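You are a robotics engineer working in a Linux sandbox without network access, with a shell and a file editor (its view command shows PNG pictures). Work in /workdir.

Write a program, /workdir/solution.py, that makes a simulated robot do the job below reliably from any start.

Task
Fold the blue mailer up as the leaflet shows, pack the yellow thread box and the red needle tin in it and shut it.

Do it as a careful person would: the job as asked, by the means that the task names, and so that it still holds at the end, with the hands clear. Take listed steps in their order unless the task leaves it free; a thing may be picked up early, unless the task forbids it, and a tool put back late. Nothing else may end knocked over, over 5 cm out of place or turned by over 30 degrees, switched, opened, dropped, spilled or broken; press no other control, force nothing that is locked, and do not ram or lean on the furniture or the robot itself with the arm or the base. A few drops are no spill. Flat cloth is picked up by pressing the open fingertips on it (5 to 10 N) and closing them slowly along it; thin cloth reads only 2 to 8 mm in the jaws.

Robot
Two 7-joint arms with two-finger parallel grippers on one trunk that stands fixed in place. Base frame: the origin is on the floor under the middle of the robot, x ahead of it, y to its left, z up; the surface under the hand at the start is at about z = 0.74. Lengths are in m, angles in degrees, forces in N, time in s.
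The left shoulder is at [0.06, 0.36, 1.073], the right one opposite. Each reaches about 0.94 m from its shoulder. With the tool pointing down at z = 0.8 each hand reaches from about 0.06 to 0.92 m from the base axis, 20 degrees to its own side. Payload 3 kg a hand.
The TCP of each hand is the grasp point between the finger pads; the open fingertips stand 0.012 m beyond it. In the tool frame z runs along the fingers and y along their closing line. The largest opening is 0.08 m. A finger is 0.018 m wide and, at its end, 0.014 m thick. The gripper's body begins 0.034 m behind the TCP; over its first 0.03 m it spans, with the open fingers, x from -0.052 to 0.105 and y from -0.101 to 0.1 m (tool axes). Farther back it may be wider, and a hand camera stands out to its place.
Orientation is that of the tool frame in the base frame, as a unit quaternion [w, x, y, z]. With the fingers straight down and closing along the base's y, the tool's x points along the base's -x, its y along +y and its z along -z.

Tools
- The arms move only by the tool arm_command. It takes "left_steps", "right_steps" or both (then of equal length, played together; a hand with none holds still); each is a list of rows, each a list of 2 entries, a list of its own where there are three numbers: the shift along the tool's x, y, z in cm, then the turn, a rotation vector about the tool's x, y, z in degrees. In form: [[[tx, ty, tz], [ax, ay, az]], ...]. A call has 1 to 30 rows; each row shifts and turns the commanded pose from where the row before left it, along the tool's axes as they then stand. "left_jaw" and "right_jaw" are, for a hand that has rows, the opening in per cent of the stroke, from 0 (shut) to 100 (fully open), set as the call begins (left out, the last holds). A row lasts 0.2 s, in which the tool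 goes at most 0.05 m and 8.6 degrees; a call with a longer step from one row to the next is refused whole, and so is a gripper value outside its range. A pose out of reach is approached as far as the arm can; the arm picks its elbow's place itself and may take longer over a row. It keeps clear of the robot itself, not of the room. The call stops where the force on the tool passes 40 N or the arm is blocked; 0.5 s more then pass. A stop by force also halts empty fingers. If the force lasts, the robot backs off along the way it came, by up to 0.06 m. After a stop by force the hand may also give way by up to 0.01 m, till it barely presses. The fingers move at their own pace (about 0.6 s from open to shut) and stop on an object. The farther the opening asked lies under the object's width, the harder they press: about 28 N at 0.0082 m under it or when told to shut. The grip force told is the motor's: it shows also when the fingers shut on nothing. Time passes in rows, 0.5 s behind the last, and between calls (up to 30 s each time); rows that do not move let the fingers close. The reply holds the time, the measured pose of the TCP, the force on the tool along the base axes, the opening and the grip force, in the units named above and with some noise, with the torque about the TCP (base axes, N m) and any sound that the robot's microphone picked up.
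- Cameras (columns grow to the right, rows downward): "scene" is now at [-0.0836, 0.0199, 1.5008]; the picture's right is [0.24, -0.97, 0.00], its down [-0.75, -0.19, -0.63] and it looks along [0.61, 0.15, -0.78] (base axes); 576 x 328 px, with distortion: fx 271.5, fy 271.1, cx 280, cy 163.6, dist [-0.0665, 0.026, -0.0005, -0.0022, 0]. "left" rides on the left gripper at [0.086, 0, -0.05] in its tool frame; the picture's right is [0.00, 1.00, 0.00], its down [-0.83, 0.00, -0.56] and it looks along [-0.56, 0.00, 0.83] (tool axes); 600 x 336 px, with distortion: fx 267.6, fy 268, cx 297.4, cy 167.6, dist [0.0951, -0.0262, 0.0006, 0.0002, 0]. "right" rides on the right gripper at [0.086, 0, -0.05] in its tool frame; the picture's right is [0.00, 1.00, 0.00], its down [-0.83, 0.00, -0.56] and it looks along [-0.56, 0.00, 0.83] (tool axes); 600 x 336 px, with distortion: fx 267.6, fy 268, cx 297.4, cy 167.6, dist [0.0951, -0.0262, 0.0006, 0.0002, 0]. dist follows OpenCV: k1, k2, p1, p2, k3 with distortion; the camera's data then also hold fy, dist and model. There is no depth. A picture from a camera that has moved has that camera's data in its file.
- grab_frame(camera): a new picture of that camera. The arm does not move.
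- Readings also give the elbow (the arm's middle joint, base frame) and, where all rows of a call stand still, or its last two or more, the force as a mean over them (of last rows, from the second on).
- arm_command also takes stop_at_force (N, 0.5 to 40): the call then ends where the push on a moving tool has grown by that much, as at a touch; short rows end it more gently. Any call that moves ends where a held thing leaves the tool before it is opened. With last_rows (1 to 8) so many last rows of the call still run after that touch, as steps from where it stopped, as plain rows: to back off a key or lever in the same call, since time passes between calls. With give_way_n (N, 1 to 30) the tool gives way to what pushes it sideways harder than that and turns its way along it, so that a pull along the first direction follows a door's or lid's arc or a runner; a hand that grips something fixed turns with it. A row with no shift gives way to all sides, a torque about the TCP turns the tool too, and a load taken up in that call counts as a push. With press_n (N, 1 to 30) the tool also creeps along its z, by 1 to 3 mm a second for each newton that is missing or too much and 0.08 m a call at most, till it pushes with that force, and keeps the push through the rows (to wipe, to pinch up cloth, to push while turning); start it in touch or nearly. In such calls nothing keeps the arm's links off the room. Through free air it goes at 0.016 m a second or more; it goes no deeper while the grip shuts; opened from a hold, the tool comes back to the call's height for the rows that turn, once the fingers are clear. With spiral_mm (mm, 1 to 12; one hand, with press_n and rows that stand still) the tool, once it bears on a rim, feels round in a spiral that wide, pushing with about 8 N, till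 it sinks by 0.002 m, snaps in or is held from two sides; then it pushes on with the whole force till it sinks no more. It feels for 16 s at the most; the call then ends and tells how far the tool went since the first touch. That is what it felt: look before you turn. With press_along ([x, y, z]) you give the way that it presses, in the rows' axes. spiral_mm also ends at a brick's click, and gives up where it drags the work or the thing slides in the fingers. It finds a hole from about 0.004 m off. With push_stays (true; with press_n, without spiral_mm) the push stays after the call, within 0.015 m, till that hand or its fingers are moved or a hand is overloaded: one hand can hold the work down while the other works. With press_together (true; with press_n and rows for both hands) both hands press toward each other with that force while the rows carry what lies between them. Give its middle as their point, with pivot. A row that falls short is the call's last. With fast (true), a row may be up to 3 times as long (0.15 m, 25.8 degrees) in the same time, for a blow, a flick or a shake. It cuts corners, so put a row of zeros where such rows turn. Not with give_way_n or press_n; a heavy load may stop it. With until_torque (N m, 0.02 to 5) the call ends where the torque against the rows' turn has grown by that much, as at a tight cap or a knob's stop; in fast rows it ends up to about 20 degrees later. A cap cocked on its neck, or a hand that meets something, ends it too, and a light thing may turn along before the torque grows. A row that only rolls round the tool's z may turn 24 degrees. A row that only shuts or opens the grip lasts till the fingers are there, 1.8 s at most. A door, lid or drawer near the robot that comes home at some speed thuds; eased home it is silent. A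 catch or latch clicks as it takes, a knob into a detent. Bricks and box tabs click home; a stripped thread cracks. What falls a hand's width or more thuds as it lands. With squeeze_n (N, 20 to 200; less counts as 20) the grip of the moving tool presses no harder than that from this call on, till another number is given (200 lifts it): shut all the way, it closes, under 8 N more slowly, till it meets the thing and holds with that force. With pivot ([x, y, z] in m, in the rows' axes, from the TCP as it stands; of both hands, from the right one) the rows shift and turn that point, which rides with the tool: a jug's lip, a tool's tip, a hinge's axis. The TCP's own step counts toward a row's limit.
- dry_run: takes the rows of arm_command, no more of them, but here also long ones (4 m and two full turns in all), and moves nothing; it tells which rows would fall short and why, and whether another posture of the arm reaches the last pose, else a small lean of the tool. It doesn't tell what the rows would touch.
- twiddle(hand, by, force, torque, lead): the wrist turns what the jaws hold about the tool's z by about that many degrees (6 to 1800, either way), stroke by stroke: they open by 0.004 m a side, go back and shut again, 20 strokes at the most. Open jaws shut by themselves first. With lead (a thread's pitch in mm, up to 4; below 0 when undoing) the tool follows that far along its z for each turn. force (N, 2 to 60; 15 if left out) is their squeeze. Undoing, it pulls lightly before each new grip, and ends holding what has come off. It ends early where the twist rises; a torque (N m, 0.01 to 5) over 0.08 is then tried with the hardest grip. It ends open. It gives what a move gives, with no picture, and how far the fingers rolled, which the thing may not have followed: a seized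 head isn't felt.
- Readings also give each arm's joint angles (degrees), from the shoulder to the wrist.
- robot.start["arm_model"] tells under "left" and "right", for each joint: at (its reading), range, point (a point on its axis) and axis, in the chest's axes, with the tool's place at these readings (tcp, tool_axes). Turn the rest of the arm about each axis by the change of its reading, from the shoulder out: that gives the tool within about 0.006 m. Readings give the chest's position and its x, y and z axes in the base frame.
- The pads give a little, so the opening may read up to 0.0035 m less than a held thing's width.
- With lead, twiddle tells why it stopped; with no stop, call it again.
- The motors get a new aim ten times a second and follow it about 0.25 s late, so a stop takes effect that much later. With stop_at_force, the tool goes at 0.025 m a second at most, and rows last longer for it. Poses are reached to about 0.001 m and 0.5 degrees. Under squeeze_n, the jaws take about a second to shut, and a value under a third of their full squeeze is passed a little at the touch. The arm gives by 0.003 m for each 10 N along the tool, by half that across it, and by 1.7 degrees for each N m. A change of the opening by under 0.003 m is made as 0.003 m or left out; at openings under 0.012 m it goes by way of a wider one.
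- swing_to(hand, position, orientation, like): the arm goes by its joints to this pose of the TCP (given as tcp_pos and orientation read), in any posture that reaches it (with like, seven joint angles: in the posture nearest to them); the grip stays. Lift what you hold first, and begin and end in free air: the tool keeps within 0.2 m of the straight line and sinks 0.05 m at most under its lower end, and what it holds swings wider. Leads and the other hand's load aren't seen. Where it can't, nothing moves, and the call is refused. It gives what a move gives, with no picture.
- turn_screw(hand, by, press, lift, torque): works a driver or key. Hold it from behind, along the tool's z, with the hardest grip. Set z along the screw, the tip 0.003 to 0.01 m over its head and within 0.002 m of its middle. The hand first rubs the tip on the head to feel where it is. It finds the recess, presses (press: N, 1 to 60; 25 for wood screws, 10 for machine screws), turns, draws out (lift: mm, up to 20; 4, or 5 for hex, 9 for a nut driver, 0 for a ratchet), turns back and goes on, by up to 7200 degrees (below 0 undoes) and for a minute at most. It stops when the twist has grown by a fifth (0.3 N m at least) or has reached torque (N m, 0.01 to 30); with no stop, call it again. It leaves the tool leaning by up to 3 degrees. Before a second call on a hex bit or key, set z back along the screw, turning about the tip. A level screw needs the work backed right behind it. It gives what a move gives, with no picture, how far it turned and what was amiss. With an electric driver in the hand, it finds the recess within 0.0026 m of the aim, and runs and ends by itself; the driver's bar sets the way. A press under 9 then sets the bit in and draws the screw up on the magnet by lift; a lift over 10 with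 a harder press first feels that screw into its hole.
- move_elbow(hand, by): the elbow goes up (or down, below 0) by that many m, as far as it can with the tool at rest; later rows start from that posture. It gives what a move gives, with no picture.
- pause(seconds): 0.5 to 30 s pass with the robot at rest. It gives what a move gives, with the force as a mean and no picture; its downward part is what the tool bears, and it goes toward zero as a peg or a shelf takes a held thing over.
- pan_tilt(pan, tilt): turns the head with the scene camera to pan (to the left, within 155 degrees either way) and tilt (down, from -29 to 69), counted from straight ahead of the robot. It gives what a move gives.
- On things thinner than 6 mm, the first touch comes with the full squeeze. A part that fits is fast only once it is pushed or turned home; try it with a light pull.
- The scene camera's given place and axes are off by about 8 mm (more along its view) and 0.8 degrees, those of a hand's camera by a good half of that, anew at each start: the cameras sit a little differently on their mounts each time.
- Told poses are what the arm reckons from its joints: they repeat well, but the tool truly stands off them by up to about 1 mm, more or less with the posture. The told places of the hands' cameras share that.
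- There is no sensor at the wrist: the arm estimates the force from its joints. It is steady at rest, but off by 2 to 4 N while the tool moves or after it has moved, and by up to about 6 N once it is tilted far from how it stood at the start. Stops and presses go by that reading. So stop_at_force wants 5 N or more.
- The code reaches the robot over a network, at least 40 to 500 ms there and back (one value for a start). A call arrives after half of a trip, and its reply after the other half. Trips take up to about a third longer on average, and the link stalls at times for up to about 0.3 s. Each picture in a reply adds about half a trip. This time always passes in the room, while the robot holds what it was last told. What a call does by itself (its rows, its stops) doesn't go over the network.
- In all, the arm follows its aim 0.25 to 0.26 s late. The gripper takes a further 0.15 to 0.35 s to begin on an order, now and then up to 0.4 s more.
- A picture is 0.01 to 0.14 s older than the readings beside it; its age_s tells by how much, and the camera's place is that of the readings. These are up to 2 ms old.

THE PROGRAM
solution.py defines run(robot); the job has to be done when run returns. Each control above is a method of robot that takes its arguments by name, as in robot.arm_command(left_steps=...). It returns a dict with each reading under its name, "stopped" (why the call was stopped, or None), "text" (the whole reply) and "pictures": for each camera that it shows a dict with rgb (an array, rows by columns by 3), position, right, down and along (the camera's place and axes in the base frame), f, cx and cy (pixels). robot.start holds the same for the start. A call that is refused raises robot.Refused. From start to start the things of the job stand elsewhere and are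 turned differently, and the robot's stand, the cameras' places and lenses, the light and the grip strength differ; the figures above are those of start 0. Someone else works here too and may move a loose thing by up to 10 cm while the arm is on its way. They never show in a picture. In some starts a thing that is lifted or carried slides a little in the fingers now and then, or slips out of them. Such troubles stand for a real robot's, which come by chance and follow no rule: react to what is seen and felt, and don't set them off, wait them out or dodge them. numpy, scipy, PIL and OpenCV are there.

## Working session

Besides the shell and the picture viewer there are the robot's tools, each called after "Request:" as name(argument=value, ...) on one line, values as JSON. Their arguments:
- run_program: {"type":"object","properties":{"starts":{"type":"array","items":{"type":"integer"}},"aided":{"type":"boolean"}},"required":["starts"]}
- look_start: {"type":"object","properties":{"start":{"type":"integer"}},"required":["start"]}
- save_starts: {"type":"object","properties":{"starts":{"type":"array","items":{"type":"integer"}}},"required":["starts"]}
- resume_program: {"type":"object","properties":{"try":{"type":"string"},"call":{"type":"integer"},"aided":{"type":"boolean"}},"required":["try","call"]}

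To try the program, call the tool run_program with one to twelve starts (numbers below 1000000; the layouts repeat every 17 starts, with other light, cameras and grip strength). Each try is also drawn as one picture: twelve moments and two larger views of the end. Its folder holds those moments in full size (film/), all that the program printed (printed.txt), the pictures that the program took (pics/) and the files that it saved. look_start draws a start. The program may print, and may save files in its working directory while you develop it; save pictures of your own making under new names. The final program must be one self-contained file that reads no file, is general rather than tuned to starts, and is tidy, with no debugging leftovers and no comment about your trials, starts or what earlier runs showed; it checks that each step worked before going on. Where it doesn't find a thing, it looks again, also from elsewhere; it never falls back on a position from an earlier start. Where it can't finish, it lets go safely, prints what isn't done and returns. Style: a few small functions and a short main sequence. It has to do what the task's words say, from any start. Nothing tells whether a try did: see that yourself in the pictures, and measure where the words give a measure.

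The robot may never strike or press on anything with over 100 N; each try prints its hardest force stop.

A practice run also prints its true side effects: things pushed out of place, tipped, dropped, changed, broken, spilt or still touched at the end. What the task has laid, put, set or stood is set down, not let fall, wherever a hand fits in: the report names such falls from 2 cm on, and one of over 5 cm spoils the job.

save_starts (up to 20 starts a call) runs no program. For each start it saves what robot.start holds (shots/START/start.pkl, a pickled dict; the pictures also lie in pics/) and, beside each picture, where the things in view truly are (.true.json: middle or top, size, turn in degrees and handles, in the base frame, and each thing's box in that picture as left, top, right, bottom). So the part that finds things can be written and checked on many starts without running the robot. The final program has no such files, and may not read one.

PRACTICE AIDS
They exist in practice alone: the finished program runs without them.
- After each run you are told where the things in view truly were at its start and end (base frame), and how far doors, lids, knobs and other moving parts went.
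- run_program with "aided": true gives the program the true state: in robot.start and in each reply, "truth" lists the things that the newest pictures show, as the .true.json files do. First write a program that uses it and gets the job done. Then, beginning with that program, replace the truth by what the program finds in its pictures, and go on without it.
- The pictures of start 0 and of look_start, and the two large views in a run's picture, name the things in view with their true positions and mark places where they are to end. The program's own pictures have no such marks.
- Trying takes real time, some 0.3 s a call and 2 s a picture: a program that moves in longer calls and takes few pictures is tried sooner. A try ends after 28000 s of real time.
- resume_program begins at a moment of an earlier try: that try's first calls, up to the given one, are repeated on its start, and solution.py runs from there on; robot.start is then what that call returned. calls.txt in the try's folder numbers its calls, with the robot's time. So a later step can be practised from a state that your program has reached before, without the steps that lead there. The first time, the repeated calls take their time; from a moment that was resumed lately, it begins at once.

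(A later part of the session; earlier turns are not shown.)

```bash
cd /workdir; cat > lib0.py <<'E'
import numpy as np, cv2, pickle
from scipy.spatial.transform import Rotation as Rot

def quat_R(q): return Rot.from_quat([q[1],q[2],q[3],q[0]]).as_matrix()
def R_quat(R):
    q=Rot.from_matrix(R).as_quat(); return [float(q[3]),float(q[0]),float(q[1]),float(q[2])]
def rot(ax,deg): return Rot.from_euler(ax,deg,degrees=True).as_matrix()
DOWN=np.diag([-1.,1,-1])
class Rig:
    def __init__(s,robot):
        s.r=robot; s.last=robot.start; s.n=0
    def pose(s,h): return np.array(s.last[h+'_tcp_pos']),quat_R(s.last[h+'_orientation'])
    def go(s,h,p,R,jaw=None,v=0.04,w=8,**kw):
        p0,R0=s.pose(h); p=np.array(p,float)
        rv=Rot.from_matrix(R0.T@R).as_rotvec()
        n=int(max(1,np.ceil(np.linalg.norm(p-p0)/v),np.ceil(np.degrees(np.linalg.norm(rv))/w)))
        rows=[];Rc=R0
        for i in range(n):
            rows.append([list(map(float,Rc.T@(p-p0)/n*100)),list(map(float,np.degrees(rv)/n))])
            Rc=Rc@Rot.from_rotvec(rv/n).as_matrix()
        for i in range(0,n,30):
            a={h+'_steps':rows[i:i+30]}
            if jaw is not None: a[h+'_jaw']=jaw
            s.last=s.r.arm_command(**a,**kw)
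        print(h,'->',np.round(p,4),'at',s.last[h+'_tcp_pos'],s.last['stopped'],s.last[h+'_wrist_force'],s.last[h+'_joint angles'],list(s.last.get('pictures',{})))
        return s.last
    def shot(s,c,name):
        r=s.r.grab_frame(camera=c); p=r['pictures'][c]
        pickle.dump(p,open(name+'.pkl','wb')); cv2.imwrite(name+'.png',p['rgb'][...,::-1]); return r
E
cat > main_explore.py <<'E'
def run(robot):
    g=Rig(robot)
    print(robot.start.get('truth'))
    g.go('left',[0.62,0.28,1.05],DOWN)
    g.go('left',[0.62,0.28,1.05],rot('z',-90)@DOWN)
    r=g.go('left',[0.58,0.28,1.0],rot('z',-179)@DOWN)
    print(r['text'])
    g.shot('left','leaf_a')
    r=g.go('left',[0.58,0.28,0.95],rot('y',25)@rot('z',-179)@DOWN)
    g.shot('left','leaf_b')
    for i,(y,z) in enumerate([(0.38,0.97),(0.28,0.97),(0.18,0.97),(0.18,0.88),(0.28,0.88),(0.38,0.88)]):
        x=0.46 if z>0.9 else 0.50
        g.go('left',[x,y,z],rot('y',20)@rot('z',-179)@DOWN)
        g.shot('left',f'leaf_{i}')
    g.go('left',[0.62,0.28,1.05],rot('z',-179)@DOWN)
    a=33
    Rz=rot('z',a)
    c=np.array([0.584,-0.115,0.74])
    Rv=Rz@rot('y',34)@DOWN
    for i,(x,y,h) in enumerate([(-0.09,0,0.42),(0.0,0,0.25),(0,-0.15,0.15),(0.07,0,0.15),(-0.1,-0.1,0.15),(-0.23,-0.05,0.15)]):
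        cam=c+Rz@np.array([x,y,h])
        g.go('right',cam-Rv@np.array([0.086,0,-0.05]),Rv)
        r=g.shot('right',f'blank_{i}')
    print(r.get('truth'))
    print(r['text'])
E
cat lib0.py main_explore.py > solution.py
```

```text
(no output)
```

Request:
run_program(starts=[0], aided=true)

```text
start 0: the program ran to its end; ended at 37 s after 31 calls; force stops 0; side effects: none; picture: runs/002_start0/film.png
truly, at the start (base frame, m): blue mailer middle [0.584, -0.115, 0.741], turned 123.0 degrees; yellow thread box middle [0.546, 0.38, 0.754], turned 68.0 degrees; blue mailer inside top [0.581, -0.117, 0.743], turned 123.0 degrees; red needle tin middle [0.631, 0.351, 0.753], turned 75.0 degrees; mailer leaflet middle [0.344, 0.28, 0.873], turned 90.0 degrees; blue mailer left front ear middle [0.728, -0.166, 0.741], turned to -0.0 degrees (shut 90.0, open 0.0); blue mailer left outer wall middle [0.656, -0.223, 0.741], turned to 0.0 degrees (shut 90.0, open 0.0); blue mailer left wall top middle [0.675, -0.252, 0.741], turned to 0.0 degrees (shut 90.0, open 0.0); blue mailer front wall middle [0.662, -0.064, 0.741], turned to 0.0 degrees (shut 90.0, open 0.0); blue mailer left inner wall middle [0.694, -0.281, 0.741], turned to 0.0 degrees (shut 90.0, open 0.0); blue mailer left back ear middle [0.575, -0.268, 0.741], turned to 0.0 degrees (shut 90.0, open 0.0); posting tray middle [0.588, 0.366, 0.746], turned 71.0 degrees; blue mailer back wall middle [0.506, -0.166, 0.741], turned to -0.0 degrees (shut 90.0, open 0.0); blue mailer right front ear middle [0.593, 0.038, 0.741], turned to -0.0 degrees (shut 90.0, open 0.0); blue mailer right outer wall middle [0.512, -0.006, 0.741], turned to 0.0 degrees (shut 90.0, open 0.0); blue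 mailer left lid wing middle [0.49, -0.309, 0.741], turned to 0.0 degrees (shut 90.0, open 0.0)
truly, at the end (base frame, m): blue mailer middle [0.584, -0.115, 0.741], turned 123.0 degrees; yellow thread box middle [0.546, 0.38, 0.754], turned 68.0 degrees; blue mailer inside top [0.581, -0.117, 0.743], turned 123.0 degrees; red needle tin middle [0.631, 0.351, 0.753], turned 75.0 degrees; blue mailer lid middle [0.43, -0.217, 0.741], turned to -0.0 degrees (shut 90.0, open 0.0); blue mailer left lid wing middle [0.49, -0.309, 0.741], turned to 0.0 degrees (shut 90.0, open 0.0); blue mailer tuck flap middle [0.357, -0.265, 0.741], turned to -0.0 degrees (shut 90.0, open 0.0); blue mailer back wall middle [0.506, -0.166, 0.741], turned to -0.0 degrees (shut 90.0, open 0.0); blue mailer right lid wing middle [0.369, -0.125, 0.741], turned to 0.0 degrees (shut 90.0, open 0.0); blue mailer right back ear middle [0.44, -0.063, 0.741], turned to 0.0 degrees (shut 90.0, open 0.0); blue mailer left outer wall middle [0.656, -0.223, 0.741], turned to 0.0 degrees (shut 90.0, open 0.0); t-shirt pile board middle [0.345, -0.295, 0.573], turned 90.0 degrees; blue mailer right outer wall middle [0.512, -0.006, 0.741], turned to 0.0 degrees (shut 90.0, open 0.0); blue mailer front wall middle [0.662, -0.064, 0.741], turned to 0.0 degrees (shut 90.0, open 0.0); blue mailer right wall top middle [0.493, 0.023, 0.741], turned to 0.0 degrees (shut 90.0, open 0.0); blue mailer left front ear middle [0.728, -0.166, 0.741], turned to -0.0 degrees (shut 90.0, open 0.0)
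truly, parts that move: blue mailer left front ear turns from 90 (shut) to 0 (open) degrees: -0 at the start, -0 to -0 on the way, -0 at the end; blue mailer left outer wall turns from 90 (shut) to 0 (open) degrees: 0 at the start, 0 to 0 on the way, 0 at the end; blue mailer left wall top turns from 90 (shut) to 0 (open) degrees: 0 at the start, 0 to 0 on the way, 0 at the end; blue mailer front wall turns from 90 (shut) to 0 (open) degrees: 0 at the start, 0 to 0 on the way, 0 at the end; blue mailer left inner wall turns from 90 (shut) to 0 (open) degrees: 0 at the start, 0 to 0 on the way, 0 at the end; blue mailer left back ear turns from 90 (shut) to 0 (open) degrees: 0 at the start, 0 to 0 on the way, 0 at the end; blue mailer back wall turns from 90 (shut) to 0 (open) degrees: -0 at the start, -0 to -0 on the way, -0 at the end; blue mailer right front ear turns from 90 (shut) to 0 (open) degrees: -0 at the start, -0 to -0 on the way, -0 at the end
75.0, 'tilt': 0, 'foot_top_z': [0.744, 0.762]}, {'name': 'blue mailer lid', 'centre': [0.43, -0.217, 0.741], 'moves': 'turns', 'axis': [-0.55, 0.83, 0.0], 'pivot': [0.48, -0.184, 0.741], 'now': -0.0, 'shut_open': [90.0, 0.0]}, {'name': 'blue mailer left lid wing', 'centre': [0.49, -0.309, 0.741], 'handles': [[0.492, -0.335, 0.741]], 'moves': 'turns', 'axis': [-0.83, -0.55, 0.0], 'pivot': [0.48, -0.288, 0.741], 'now': 0.0, 'shut_open': [90.0, 0.0]}, {'name': 'blue mailer tuck flap', 'centre': [0.357, -0.265, 0.741], 'handles': [[0.34, -0.276, 0.741]], 'moves': 'turns', 'axis': [-0.55, 0.83, 0.0], 'pivot': [0.381, -0.25, 0.741], 'now': -0.0, 'shut_open': [90.0, 0.0]}, {'name': 'blue mailer back wall', 'centre': [0.506, -0.166, 0.741], 'moves': 'turns', 'axis': [-0.55, 0.83, 0.0], 'pivot': [0.533, -0.149, 0.741], 'now': -0.0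, 'shut_open': [90.0, 0.0]}, {'name': 'blue mailer left back ear', 'centre': [0.575, -0.268, 0.741], 'handles': [[0.591, -0.284, 0.741]], 'moves': 'turns', 'axis': [-0.83, -0.55, 0.0], 'pivot': [0.558, -0.246, 0.741], 'now': 0.0, 'shut_open': [90.0, 0.0]}, {'name': 'blue mailer right lid wing', 'centre': [0.369, -0.125, 0.741], 'handles': [[0.345, -0.113, 0.741]], 'moves': 'turns', 'axis': [0.83, 0.55, 0.0], 'pivot': [0.384, -0.143, 0.741], 'now': 0.0, 'shut_open': [90.0, 0.0]}, {'name': 'blue mailer right back ear', 'centre': [0.44, -0.063, 0.741], 'handles': [[0.431, -0.043, 0.741]], 'moves': 'turns', 'axis': [0.83, 0.55, 0.0], 'pivot': [0.454, -0.087, 0.741], 'now': 0.0, 'shut_open': [90.0, 0.0]}, {'name': 'blue mailer left outer wall', 'centre': [0.656, -0.223, 0.741], 'moves': 'turns', 'axis': [-0.83, -0.55, 0.0], 'pivot': [0.638, -0.197, 0.741], 'now': 0.0, 'shut_open': [90.0, 0.0]}, {'name': 'blue mailer left wall top', 'centre': [0.675, -0.252, 0.741], 'moves': 'turns', 'axis': [-0.83, -0.55, 0.0], 'pivot': [0.673, -0.249, 0.741], 'now': 0.0, 'shut_open': [90.0, 0.0]}, {'name': 'blue mailer left inner wall', 'centre': [0.694, -0.281, 0.741], 'handles': [[0.707, -0.3, 0.741]], 'moves': 'turns', 'axis': [-0.83, -0.55, 0.0], 'pivot': [0.677, -0.255, 0.741], 'now': 0.0, 'shut_open': [90.0, 0.0]}, {'name': 't-shirt pile board', 'centre': [0.345, -0.295, 0.573], 'size': [0.22, 0.25, 0.006], 'yaw': 90.0, 'tilt': 0, 'foot_top_z': [0.57, 0.576]}, {'name': 'blue mailer right outer wall', 'centre': [0.512, -0.006, 0.741], 'moves': 'turns', 'axis': [0.83, 0.55, 0.0], 'pivot': [0.53, -0.033, 0.741], 'now': 0.0, 'shut_open': [90.0, 0.0]}]
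taken
```

```bash
cd /workdir; ls runs/002_start0 runs/002_start0/pics; cut -c1-300 runs/002_start0/printed.txt | head -70; cat runs/002_start0/calls.txt | cut -c1-200 | head; python3 - <<'E'
import cv2,numpy as np
d='/workdir/runs/002_start0/'
ims=[cv2.imread(d+f'leaf_{k}.png')[::-1,::-1] for k in 'ab']
cv2.imwrite('/workdir/pics/leaf.png',cv2.resize(np.vstack(ims),None,fx=2,fy=2,interpolation=cv2.INTER_CUBIC))
ims=[cv2.imread(d+f'leaf_{k}.png')[::-1,::-1] for k in range(6)]
cv2.imwrite('/workdir/pics/leaf2.png',cv2.resize(np.vstack([np.hstack(ims[i:i+2]) for i in (0,2,4)]),None,fx=1.5,fy=1.5,interpolation=cv2.INTER_CUBIC))
ims=[cv2.imread(d+f'blank_{k}.png') for k in range(6)]
cv2.imwrite('/workdir/pics/blank.png',cv2.resize(np.vstack([np.hstack(ims[i:i+2]) for i in (0,2,4)]),None,fx=1.5,fy=1.5,interpolation=cv2.INTER_CUBIC))
E
```

```text
runs/002_start0:
blank_0.pkl
blank_0.png
blank_1.pkl
blank_1.png
blank_2.pkl
blank_2.png
blank_3.pkl
blank_3.png
blank_4.pkl
blank_4.png
blank_5.pkl
blank_5.png
calls.txt
film
film.png
leaf_0.pkl
leaf_0.png
leaf_1.pkl
leaf_1.png
leaf_2.pkl
leaf_2.png
leaf_3.pkl
leaf_3.png
leaf_4.pkl
leaf_4.png
leaf_5.pkl
leaf_5.png
leaf_a.pkl
leaf_a.png
leaf_b.pkl
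leaf_b.png
pics
printed.txt
solution.py

runs/002_start0/pics:
000_left.json
000_left.png
000_right.json
000_right.png
000_scene.json
000_scene.png
005_left.json
005_left.png
007_left.json
007_left.png
009_left.json
009_left.png
012_left.json
012_left.png
014_left.json
014_left.png
016_left.json
016_left.png
019_left.json
019_left.png
021_left.json
021_left.png
025_right.json
025_right.png
027_right.json
027_right.png
029_right.json
029_right.png
032_right.json
032_right.png
034_right.json
034_right.png
036_right.json
036_right.png
[{'name': 'blue mailer', 'centre': [0.584, -0.115, 0.741], 'size': [0.196, 0.123, 0.003], 'yaw': 123.0, 'tilt': 0, 'foot_top_z': [0.74, 0.743]}, {'name': 'yellow thread box', 'centre': [0.546, 0.38, 0.754], 'size': [0.1, 0.046, 0.02], 'yaw': 68.0, 'tilt': 0, 'foot_top_z': [0.744, 0.764]}, {'name': '
left -> [0.62 0.28 1.05] at [0.6198, 0.2797, 1.0504] None [-0.7, -1.1, 0.5] [1.7, 4.2, 6.6, 116.4, -0.7, 59.4, 8.6] []
left -> [0.62 0.28 1.05] at [0.6195, 0.2797, 1.0501] None [-0.9, -0.6, 1.7] [-0.8, 4.2, 9.2, 116.5, -0.9, 59.4, -81.0] []
left -> [0.58 0.28 1.  ] at [0.5798, 0.2799, 1.0001] None [0.8, -0.6, 1.1] [-2.2, 1.2, 11.0, 128.2, -0.2, 50.6, -170.2] []
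time_s: 7.8
left_tcp_pos: [0.5798, 0.2799, 1.0001]
left_orientation: [0.001, 1.0, 0.009, 0.0]
left_wrist_force: [0.8, -0.6, 1.1]
left_torque: [0.1, 0.16, 0.04]
left_finger_gap: 0.0801
left_finger_force: 0.0
left_joint angles: [-2.2, 1.2, 11.0, 128.2, -0.2, 50.6, -170.2]
left_elbow: [0.148, 0.3479, 1.3872]
right_tcp_pos: [0.671, -0.1667, 0.9797]
right_orientation: [0.0, 0.0, 1.0, 0.0]
right_wrist_force: [0.3, 0.9, 0.8]
right_torque: [-0.24, -0.04, -0.06]
right_finger_gap: 0.0801
right_finger_force: 0.1
right_joint angles: [13.5, 21.1, 4.5, 103.8, -1.9, 55.2, 18.8]
right_elbow: [0.244, -0.3089, 1.3379]
left joints allow a turn about the tool's z of: [30.0, -280.0]
chest position: [-0.0, -0.0001, 1.0731]
chest axes: [[1.0, 0.0, 0.0001], [0.0, 1.0, 0.0], [-0.0001, 0.0, 1.0]]
head pan, tilt: [13.9, 50.9]
left -> [0.58 0.28 0.95] at [0.5795, 0.2805, 0.9501] None [1.0, 0.4, 0.8] [-2.2, 18.8, 10.6, 109.6, 0.2, 76.4, -170.7] []
left -> [0.46 0.38 0.97] at [0.4616, 0.3789, 0.9695] None [-1.2, 0.1, 0.5] [-8.6, -5.3, 6.2, 138.2, -0.2, 67.1, -181.3] []
left -> [0.46 0.28 0.97] at [0.4598, 0.2812, 0.9703] None [-0.1, -0.1, 0.3] [-2.3, -4.8, 11.9, 137.5, 4.8, 67.1, -172.0] []
left -> [0.46 0.18 0.97] at [0.4585, 0.1793, 0.9699] None [-0.1, -0.3, -0.7] [3.9, -0.4, 17.8, 132.5, 7.8, 66.9, -161.8] []
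left -> [0.5  0.18 0.88] at [0.5005, 0.1801, 0.8799] None [-0.6, 0.7, 0.8] [3.8, 15.4, 16.4, 127.7, 3.1, 56.5, -160.9] []
left -> [0.5  0.28 0.88] at [0.5001, 0.2794, 0.8798] None [0.2, 0.1, 0.7] [-2.8, 11.5, 12.2, 132.8, 0.9, 55.7, -170.3] []
left -> [0.5  0.38 0.88] at [0.4999, 0.3799, 0.8798] None [0.2, 1.3, -1.2] [-9.4, 10.4, 7.0, 134.1, -2.2, 55.5, -179.4] []
left -> [0.62 0.28 1.05] at [0.6189, 0.2809, 1.0505] None [0.2, -0.1, 0.0] [-3.8, 4.1, 12.1, 116.6, -0.9, 59.5, -170.3] []
right -> [ 0.5449 -0.1404  1.0705] at [0.5454, -0.1406, 1.0706] None [1.3, 0.4, 2.3] [17.0, 20.0, 10.7, 89.8, -6.6, 104.3, -4.5] []
right -> [ 0.6203 -0.0914  0.9005] at [0.6195, -0.0913, 0.8999] None [1.0, 1.2, 2.5] [20.4, 47.0, 9.5, 71.6, -9.3, 96.1, -2.0] []
right -> [ 0.702  -0.2172  0.8005] at [0.7017, -0.2167, 0.7998] None [0.4, 1.9, 3.1] [13.1, 63.6, 4.5, 56.5, -13.3, 93.1, -13.4] []
right -> [ 0.6791 -0.0533  0.8005] at [0.6834, -0.0972, 0.8006] None [0.8, 0.2, 2.5] [23.2, 81.7, 5.5, 22.8, -10.1, 109.2, -7.8] []
right -> [ 0.5909 -0.2297  0.8005] at [0.5911, -0.23, 0.8002] None [1.4, 1.6, 3.1] [15.1, 41.1, 1.8, 98.0, -10.4, 74.0, -10.3] []
right -> [ 0.4547 -0.2586  0.8005] at [0.4546, -0.2597, 0.8008] None [1.7, 1.6, 3.0] [14.9, 23.5, 2.5, 130.4, -11.1, 59.5, -6.9] []
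[{'name': 'blue mailer', 'centre': [0.584, -0.115, 0.741], 'size': [0.196, 0.123, 0.003], 'yaw': 123.0, 'tilt': 0, 'foot_top_z': [0.74, 0.743]}, {'name': 'yellow thread box', 'centre': [0.546, 0.38, 0.754], 'size': [0.1, 0.046, 0.02], 'yaw': 68.0, 'tilt': 0, 'foot_top_z': [0.744, 0.764]}, {'name': '
taken
1 1.6 s arm_command
2 4.8 s arm_command
3 7.8 s arm_command
4 8.0 s grab_frame
5 9.7 s arm_command
6 9.8 s grab_frame
7 12.2 s arm_command
8 12.4 s grab_frame
9 14.5 s arm_command
10 14.7 s grab_frame
```

View /workdir/pics/leaf.png

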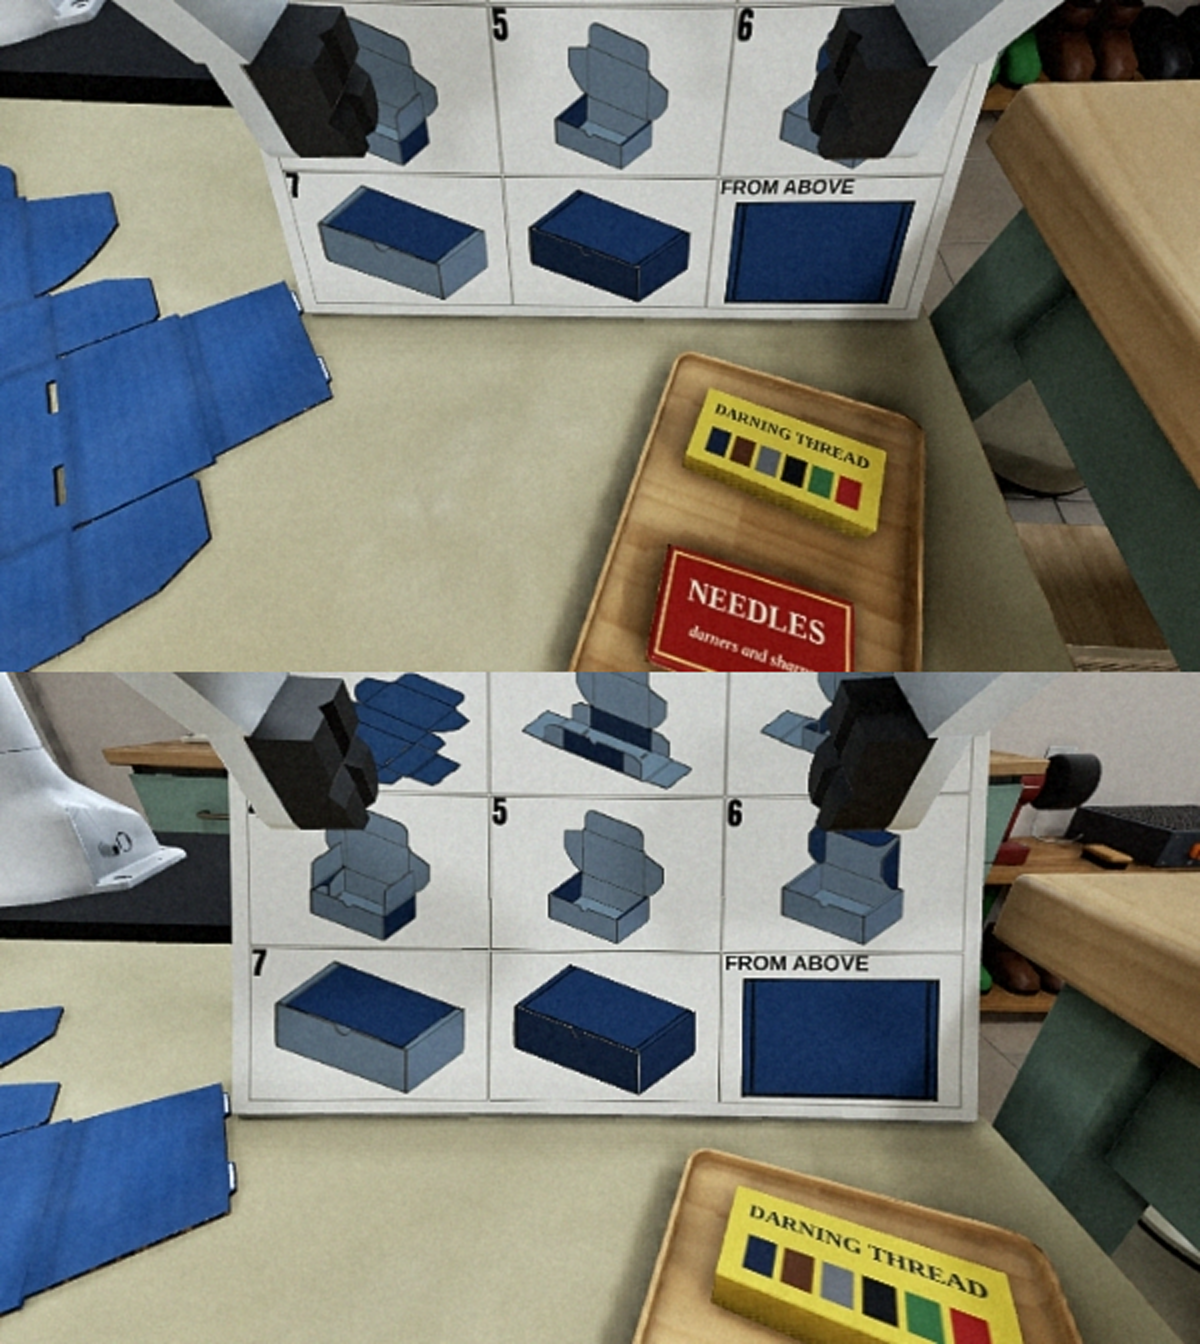

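View /workdir/pics/leaf2.png

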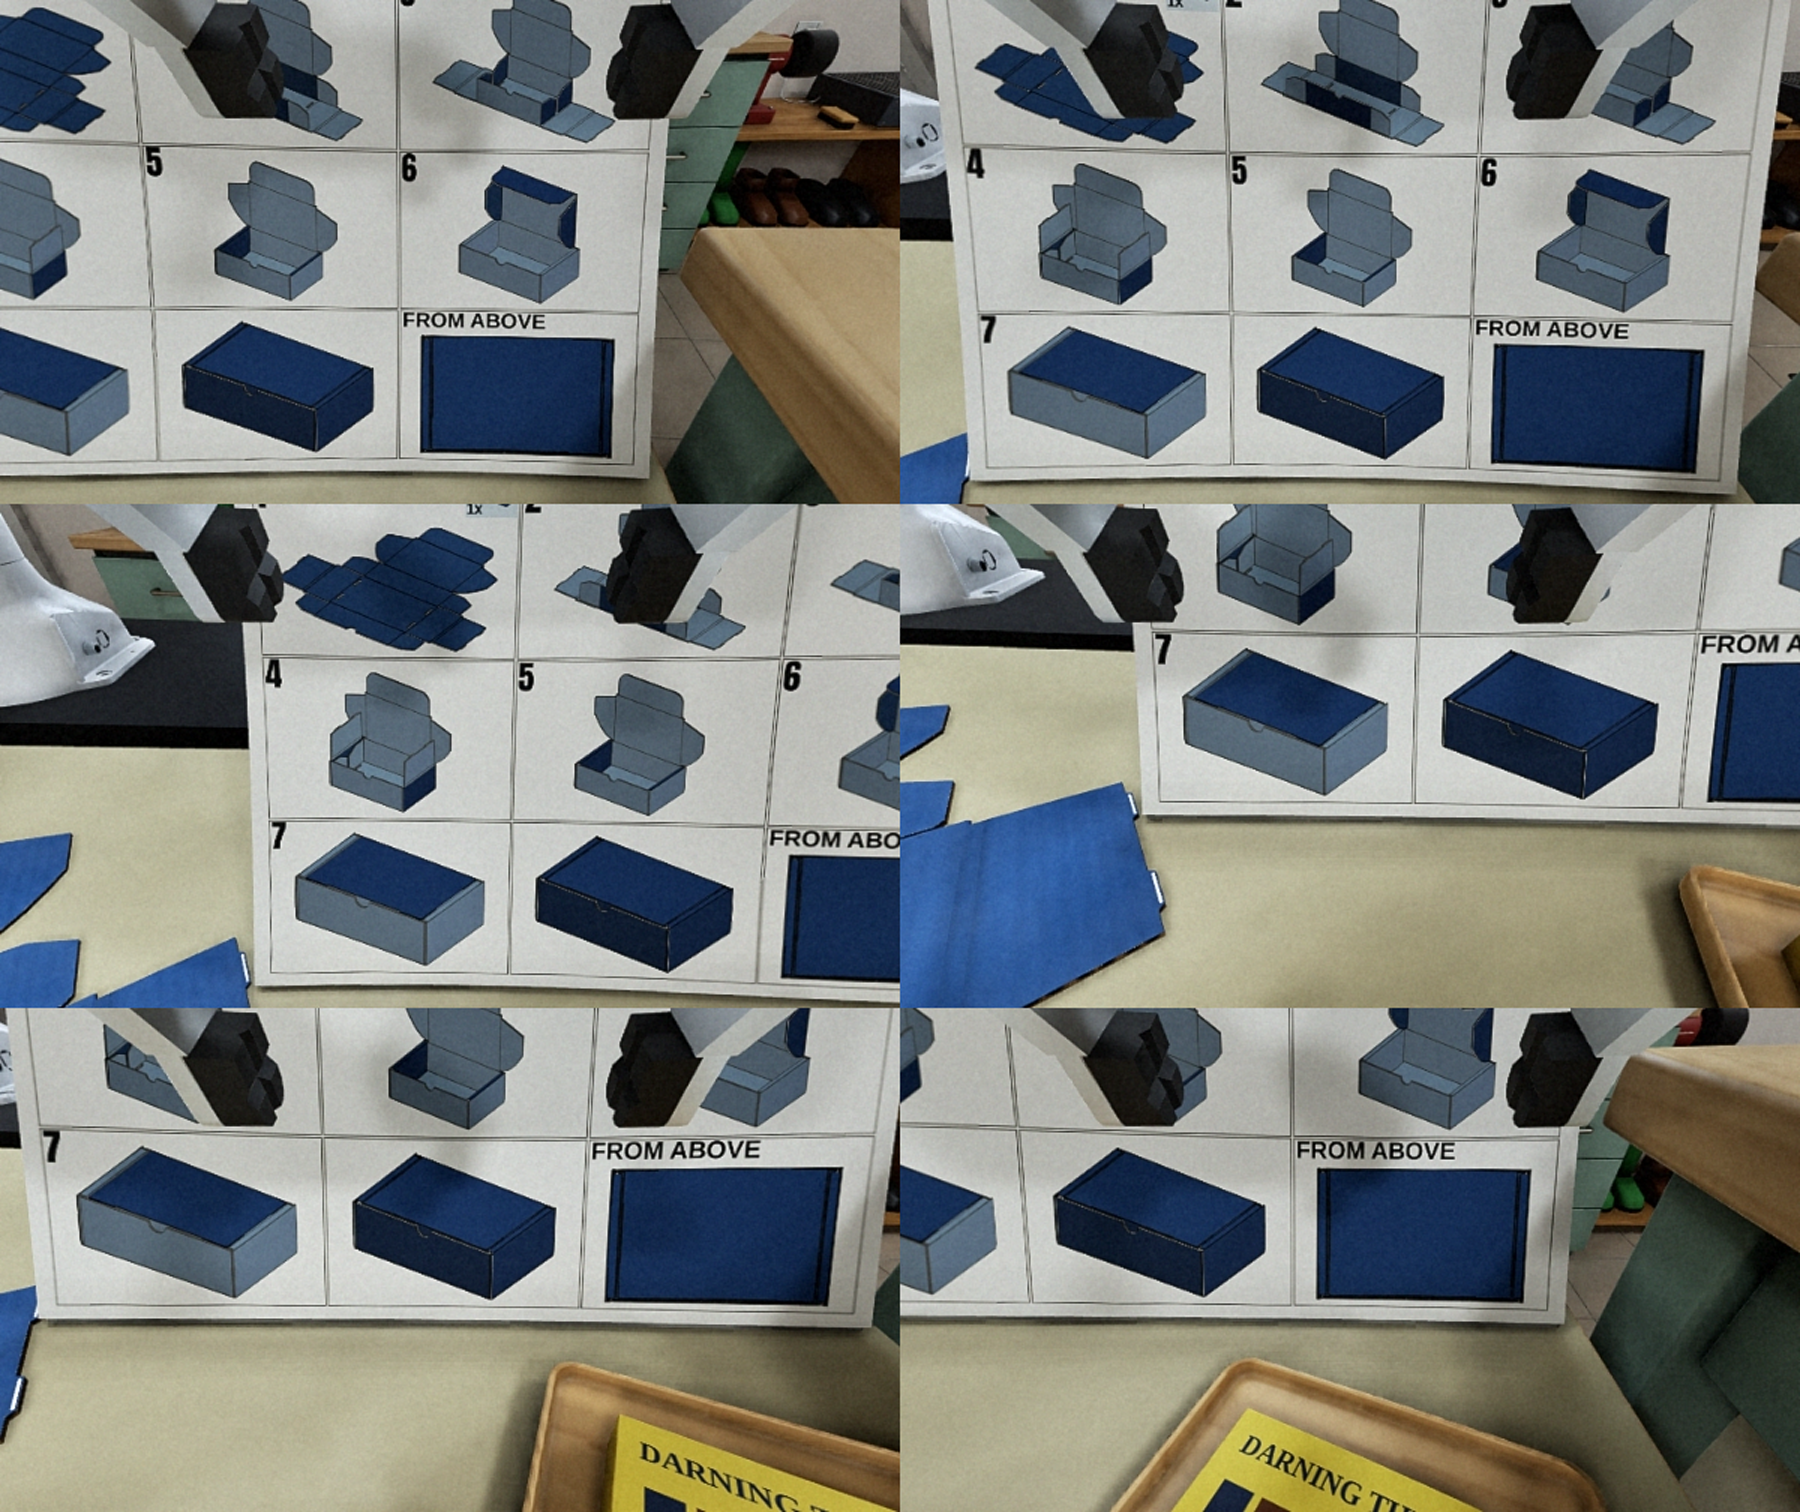

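View /workdir/pics/blank.png

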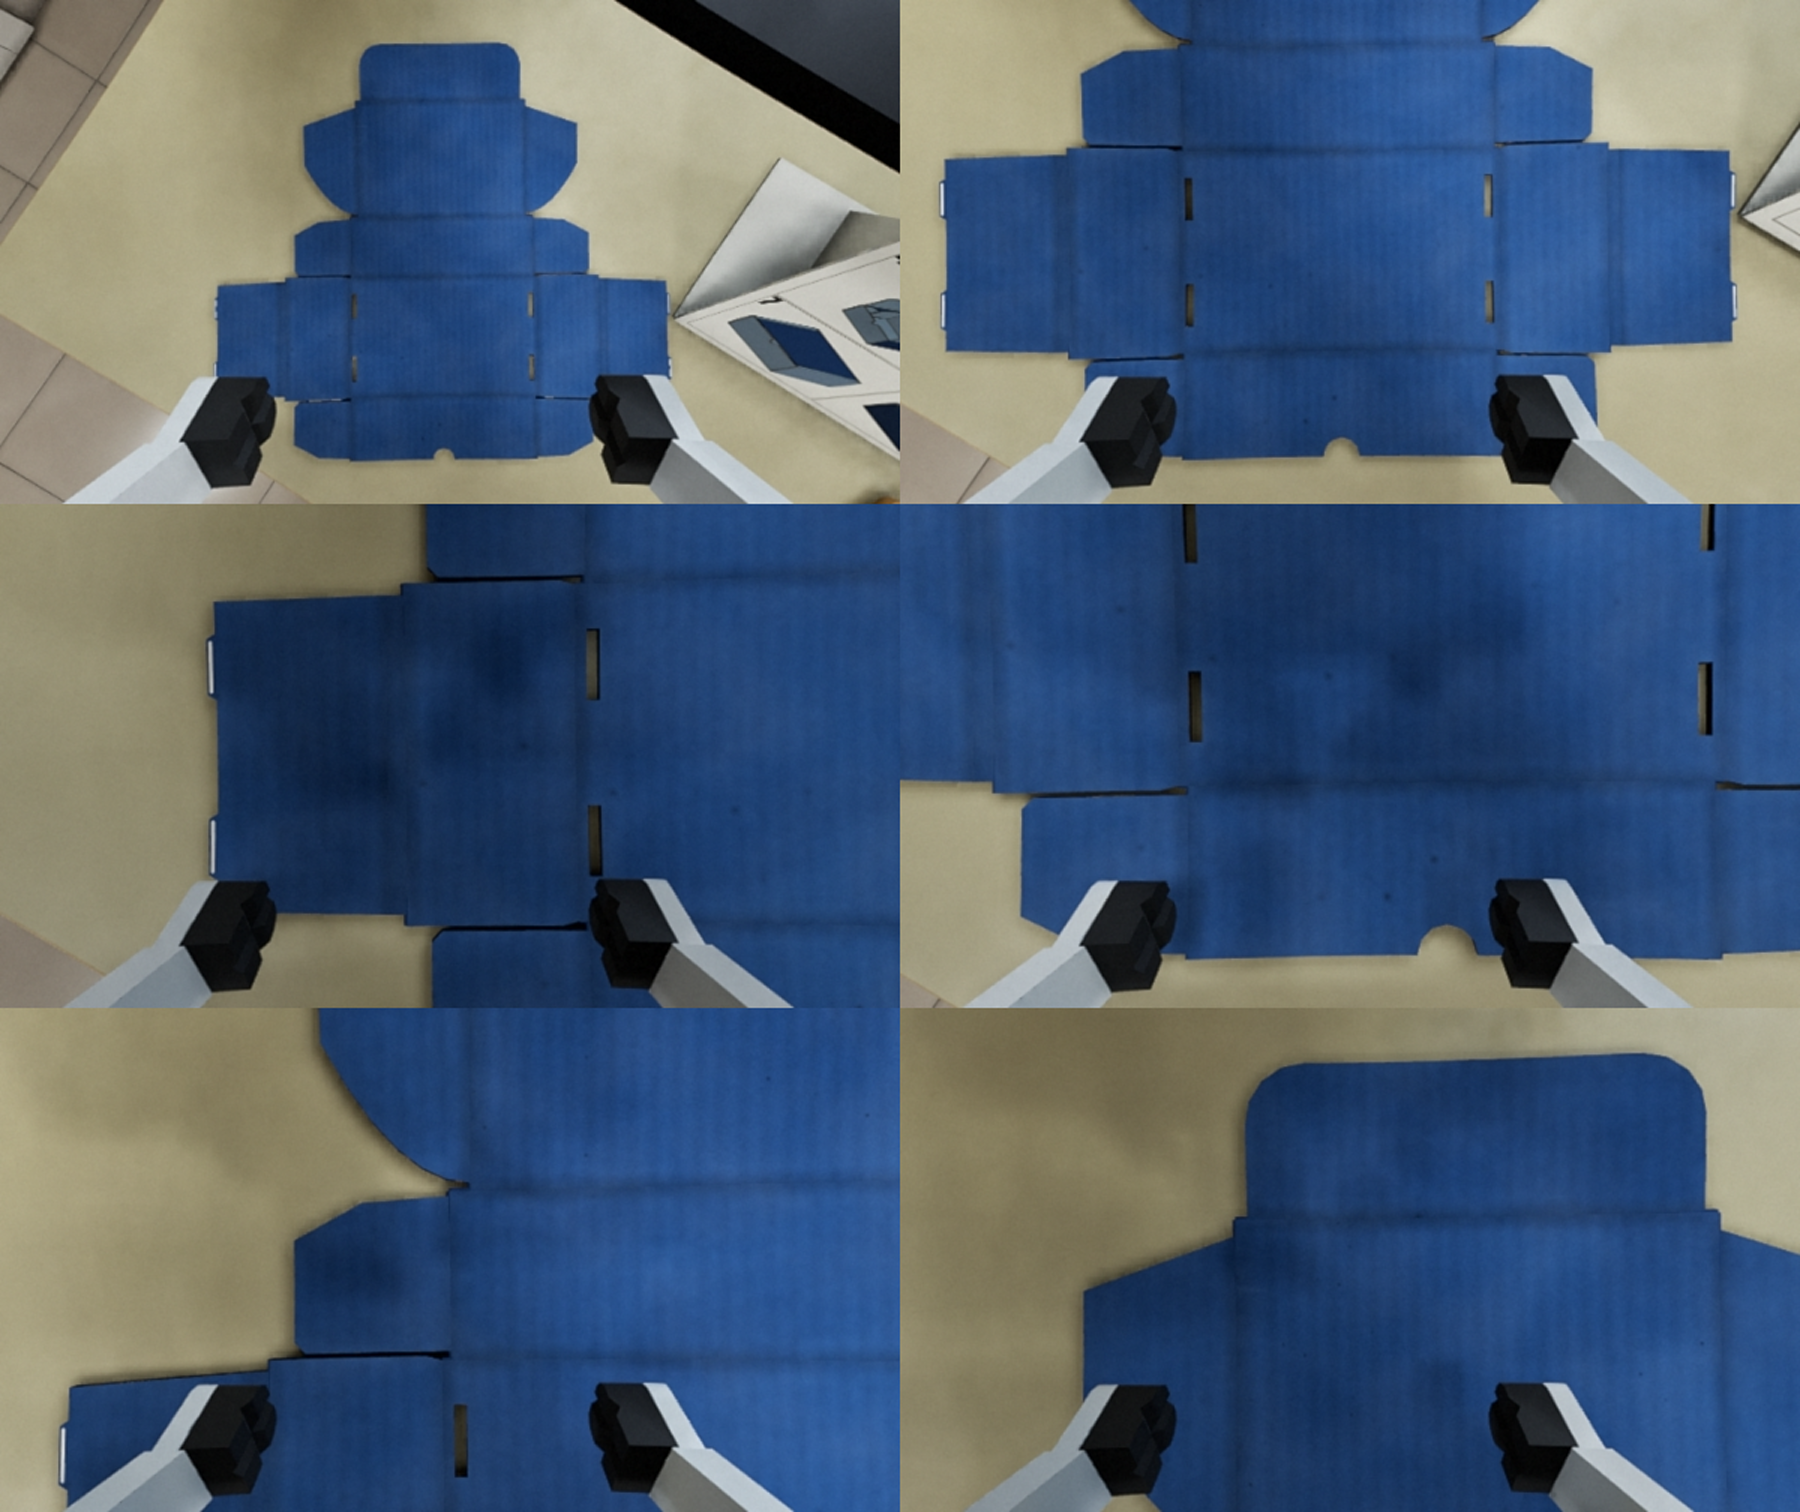

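```bash
cd /workdir; cat > dev.py <<'E'
import numpy as np, cv2, pickle, json
from scipy.spatial.transform import Rotation as Rot
def rot(ax,deg): return Rot.from_euler(ax,deg,degrees=True).as_matrix()
def project(pic,P):
    P=np.asarray(P,float)-pic['position']
    z=P@pic['along']; x=P@pic['right']/z; y=P@pic['down']/z
    k1,k2,p1,p2,k3=pic['dist']; r=x*x+y*y; g=1+k1*r+k2*r*r+k3*r**3
    return np.stack([pic['f']*(x*g+2*p1*x*y+p2*(r+2*x*x))+pic['cx'],pic['fy']*(y*g+p1*(r+2*y*y)+2*p2*x*y)+pic['cy']],-1)
def loadpic(base):
    p=json.load(open(base+'.json')); p={k:(np.array(v) if isinstance(v,list) else v) for k,v in p.items()}
    p['rgb']=cv2.imread(base+'.png')[...,::-1].copy(); return p
def ortho(pic,O,U,V,ur,vr,res):
    u,v=np.meshgrid(np.arange(*ur,res),np.arange(*vr,res))
    P=O+u[...,None]*U+v[...,None]*V
    q=project(pic,P).astype(np.float32)
    return cv2.remap(pic['rgb'][...,::-1].copy(),q[...,0],q[...,1],cv2.INTER_CUBIC)
def grid(im,ur,vr,res,step=0.01):
    im=im.copy()
    for a in np.arange(np.ceil(ur[0]/step)*step,ur[1],step):
        for b in np.arange(np.ceil(vr[0]/step)*step,vr[1],step):
            x,y=int(round((a-ur[0])/res)),int(round((b-vr[0])/res))
            big=abs(round(a/step))%5==0 and abs(round(b/step))%5==0
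            cv2.circle(im,(x,y),2 if big else 1,(0,0,255) if big else (0,255,255),-1)
            if big: cv2.putText(im,f'{a*1000:.0f},{b*1000:.0f}',(x+3,y-3),0,0.4,(255,255,255))
    return im
E
python3 - <<'E'
from dev import *
p=pickle.load(open('runs/002_start0/blank_0.pkl','rb'))
R=rot('z',33.4)
O=np.array([0.584,-0.115,0.743])
ur,vr=(-0.25,0.25),(-0.32,0.14)
im=ortho(p,O,R[:,1],R[:,0],ur,vr,0.0004)
cv2.imwrite('pics/o.png',grid(im,ur,vr,0.0004))
E
cat > main_explore.py <<'E'
def run(robot):
    g=Rig(robot)
    g.go('left',[0.62,0.28,1.05],DOWN)
    g.go('right',[0.62,-0.15,0.95],DOWN)
    Rl=rot('z',-90)@rot('y',-56)@DOWN
    cam=np.array([0.62,0.10,0.99])
    g.go('left',np.array([0.62,0.2,1.1]),Rl)
    g.go('left',cam-Rl@np.array([0.086,0,-0.05]),Rl)
    for i,(yaw,jaw) in enumerate([(0,100),(45,100),(90,100),(90,0),(90,30),(-90,30),(-45,30),(0,0)]):
        g.go('right',[0.62,-0.15,0.95],rot('z',yaw)@DOWN,jaw=jaw)
        robot.pause(seconds=0.5)
        r=g.shot('left',f'hand_{i}')
        print(r['right_tcp_pos'],r['right_orientation'],r['right_finger_gap'])
        if i in (3,): g.shot('right','own')
    g.go('right',[0.62,-0.03,0.98],rot('z',-90)@DOWN,jaw=0)
    r=g.shot('left','hand_8');print(r['right_tcp_pos'],r['right_orientation'],r['right_finger_gap'])
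    g.go('right',[0.62,-0.03,0.98],rot('z',-90)@DOWN,jaw=50)
    r=g.shot('left','hand_9');print(r['right_tcp_pos'],r['right_orientation'],r['right_finger_gap'])
    g.shot('scene','sc')
E
cat lib0.py main_explore.py > solution.py
```

```text
(no output)
```

Request:
run_program(starts=[0])

```text
start 0: the program crashed; ended at 10 s after 7 calls; force stops 0; side effects: none; picture: runs/003_start0/film.png
truly, at the start (base frame, m): blue mailer middle [0.584, -0.115, 0.741], turned 123.0 degrees; yellow thread box middle [0.546, 0.38, 0.754], turned 68.0 degrees; blue mailer inside top [0.581, -0.117, 0.743], turned 123.0 degrees; red needle tin middle [0.631, 0.351, 0.753], turned 75.0 degrees; mailer leaflet middle [0.344, 0.28, 0.873], turned 90.0 degrees; blue mailer left front ear middle [0.728, -0.166, 0.741], turned to -0.0 degrees (shut 90.0, open 0.0); blue mailer left outer wall middle [0.656, -0.223, 0.741], turned to 0.0 degrees (shut 90.0, open 0.0); blue mailer left wall top middle [0.675, -0.252, 0.741], turned to 0.0 degrees (shut 90.0, open 0.0); blue mailer front wall middle [0.662, -0.064, 0.741], turned to 0.0 degrees (shut 90.0, open 0.0); blue mailer left inner wall middle [0.694, -0.281, 0.741], turned to 0.0 degrees (shut 90.0, open 0.0); blue mailer left back ear middle [0.575, -0.268, 0.741], turned to 0.0 degrees (shut 90.0, open 0.0); posting tray middle [0.588, 0.366, 0.746], turned 71.0 degrees; blue mailer back wall middle [0.506, -0.166, 0.741], turned to -0.0 degrees (shut 90.0, open 0.0); blue mailer right front ear middle [0.593, 0.038, 0.741], turned to -0.0 degrees (shut 90.0, open 0.0); blue mailer right outer wall middle [0.512, -0.006, 0.741], turned to 0.0 degrees (shut 90.0, open 0.0); blue mailer left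 lid wing middle [0.49, -0.309, 0.741], turned to 0.0 degrees (shut 90.0, open 0.0)
truly, at the end (base frame, m): blue mailer middle [0.584, -0.115, 0.741], turned 123.0 degrees; yellow thread box middle [0.546, 0.38, 0.754], turned 68.0 degrees; blue mailer inside top [0.581, -0.117, 0.743], turned 123.0 degrees; red needle tin middle [0.631, 0.351, 0.753], turned 75.0 degrees; blue mailer left outer wall middle [0.656, -0.223, 0.741], turned to 0.0 degrees (shut 90.0, open 0.0); blue mailer front wall middle [0.662, -0.064, 0.741], turned to 0.0 degrees (shut 90.0, open 0.0); blue mailer left front ear middle [0.728, -0.166, 0.741], turned to -0.0 degrees (shut 90.0, open 0.0); blue mailer back wall middle [0.506, -0.166, 0.741], turned to -0.0 degrees (shut 90.0, open 0.0); blue mailer left wall top middle [0.675, -0.252, 0.741], turned to 0.0 degrees (shut 90.0, open 0.0); blue mailer left back ear middle [0.575, -0.268, 0.741], turned to 0.0 degrees (shut 90.0, open 0.0); blue mailer left inner wall middle [0.694, -0.281, 0.741], turned to 0.0 degrees (shut 90.0, open 0.0); blue mailer right outer wall middle [0.512, -0.006, 0.741], turned to 0.0 degrees (shut 90.0, open 0.0); blue mailer right front ear middle [0.593, 0.038, 0.741], turned to -0.0 degrees (shut 90.0, open 0.0); blue mailer right back ear middle [0.44, -0.063, 0.741], turned to 0.0 degrees (shut 90.0, open 0.0); blue mailer lid middle [0.43, -0.217, 0.741], turned to -0.0 degrees (shut 90.0, open 0.0); blue mailer left lid wing middle [0.49, -0.309, 0.741], turned to 0.0 degrees (shut 90.0, open 0.0)
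truly, parts that move: blue mailer left front ear turns from 90 (shut) to 0 (open) degrees: -0 at the start, -0 to -0 on the way, -0 at the end; blue mailer left outer wall turns from 90 (shut) to 0 (open) degrees: 0 at the start, 0 to 0 on the way, 0 at the end; blue mailer left wall top turns from 90 (shut) to 0 (open) degrees: 0 at the start, 0 to 0 on the way, 0 at the end; blue mailer front wall turns from 90 (shut) to 0 (open) degrees: 0 at the start, 0 to 0 on the way, 0 at the end; blue mailer left inner wall turns from 90 (shut) to 0 (open) degrees: 0 at the start, 0 to 0 on the way, 0 at the end; blue mailer left back ear turns from 90 (shut) to 0 (open) degrees: 0 at the start, 0 to 0 on the way, 0 at the end; blue mailer back wall turns from 90 (shut) to 0 (open) degrees: -0 at the start, -0 to -0 on the way, -0 at the end; blue mailer right front ear turns from 90 (shut) to 0 (open) degrees: -0 at the start, -0 to -0 on the way, -0 at the end
left -> [0.62 0.28 1.05] at [0.6196, 0.2798, 1.0502] None [-0.6, -1.1, 0.5] [1.7, 4.2, 6.6, 116.5, -0.7, 59.4, 8.5] []
right -> [ 0.62 -0.15  0.95] at [0.6199, -0.1501, 0.9499] None [1.9, 1.1, 3.2] [15.4, 16.5, 5.4, 115.5, -2.2, 47.9, 22.1] []
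left -> [0.62 0.2  1.1 ] at [0.6206, 0.2003, 1.1006] None [-1.4, 0.1, 2.0] [-1.3, 5.4, 2.6, 116.2, 60.2, 71.8, -116.3] []
left -> [0.62   0.0105 1.0333] at [0.6202, 0.0101, 1.0335] None [-1.3, -0.3, 1.7] [10.6, 16.7, 13.1, 112.1, 69.6, 50.9, -114.5] []
right -> [ 0.62 -0.15  0.95] at [0.6202, -0.1499, 0.9499] None [1.5, 0.9, 2.1] [15.3, 16.7, 5.5, 115.3, -2.1, 48.1, 22.0] []
Traceback (most recent call last):
  File "solution.py", line 42, in run
    print(r['right_tcp_pos'],r['right_orientation'],r['right_finger_gap'])
          ~^^^^^^^^^^^^^^^^^
KeyError: 'right_tcp_pos'
```

View /workdir/pics/o.png

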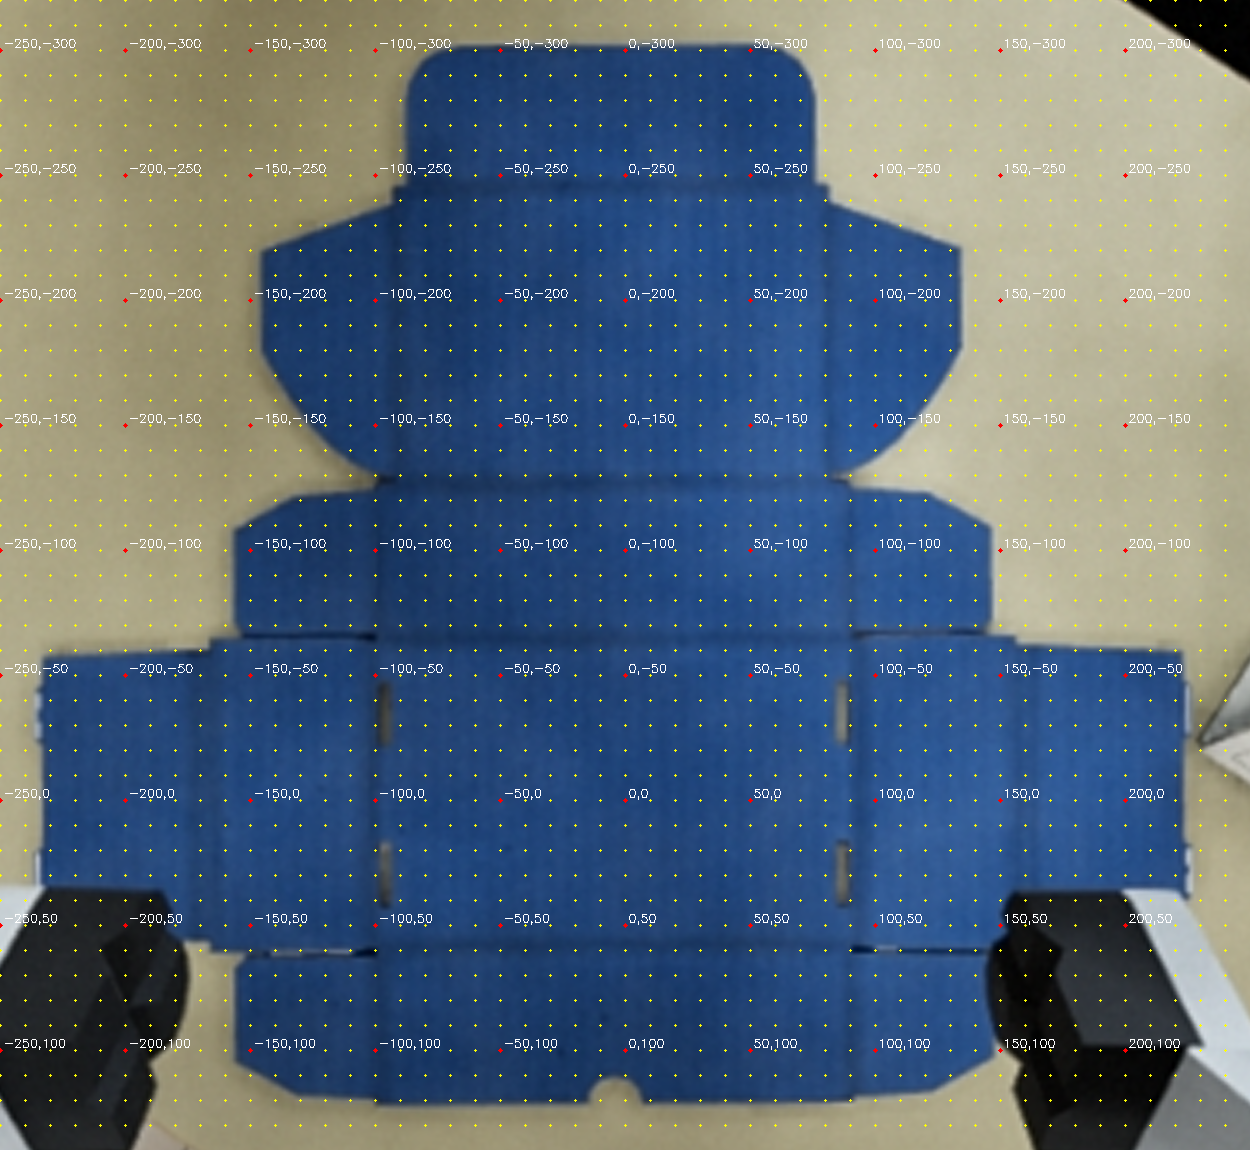

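```bash
cd /workdir; sed -i "s/r\['right_/g.last['right_/g" main_explore.py; cat lib0.py main_explore.py > solution.py
```

```text
(no output)
```

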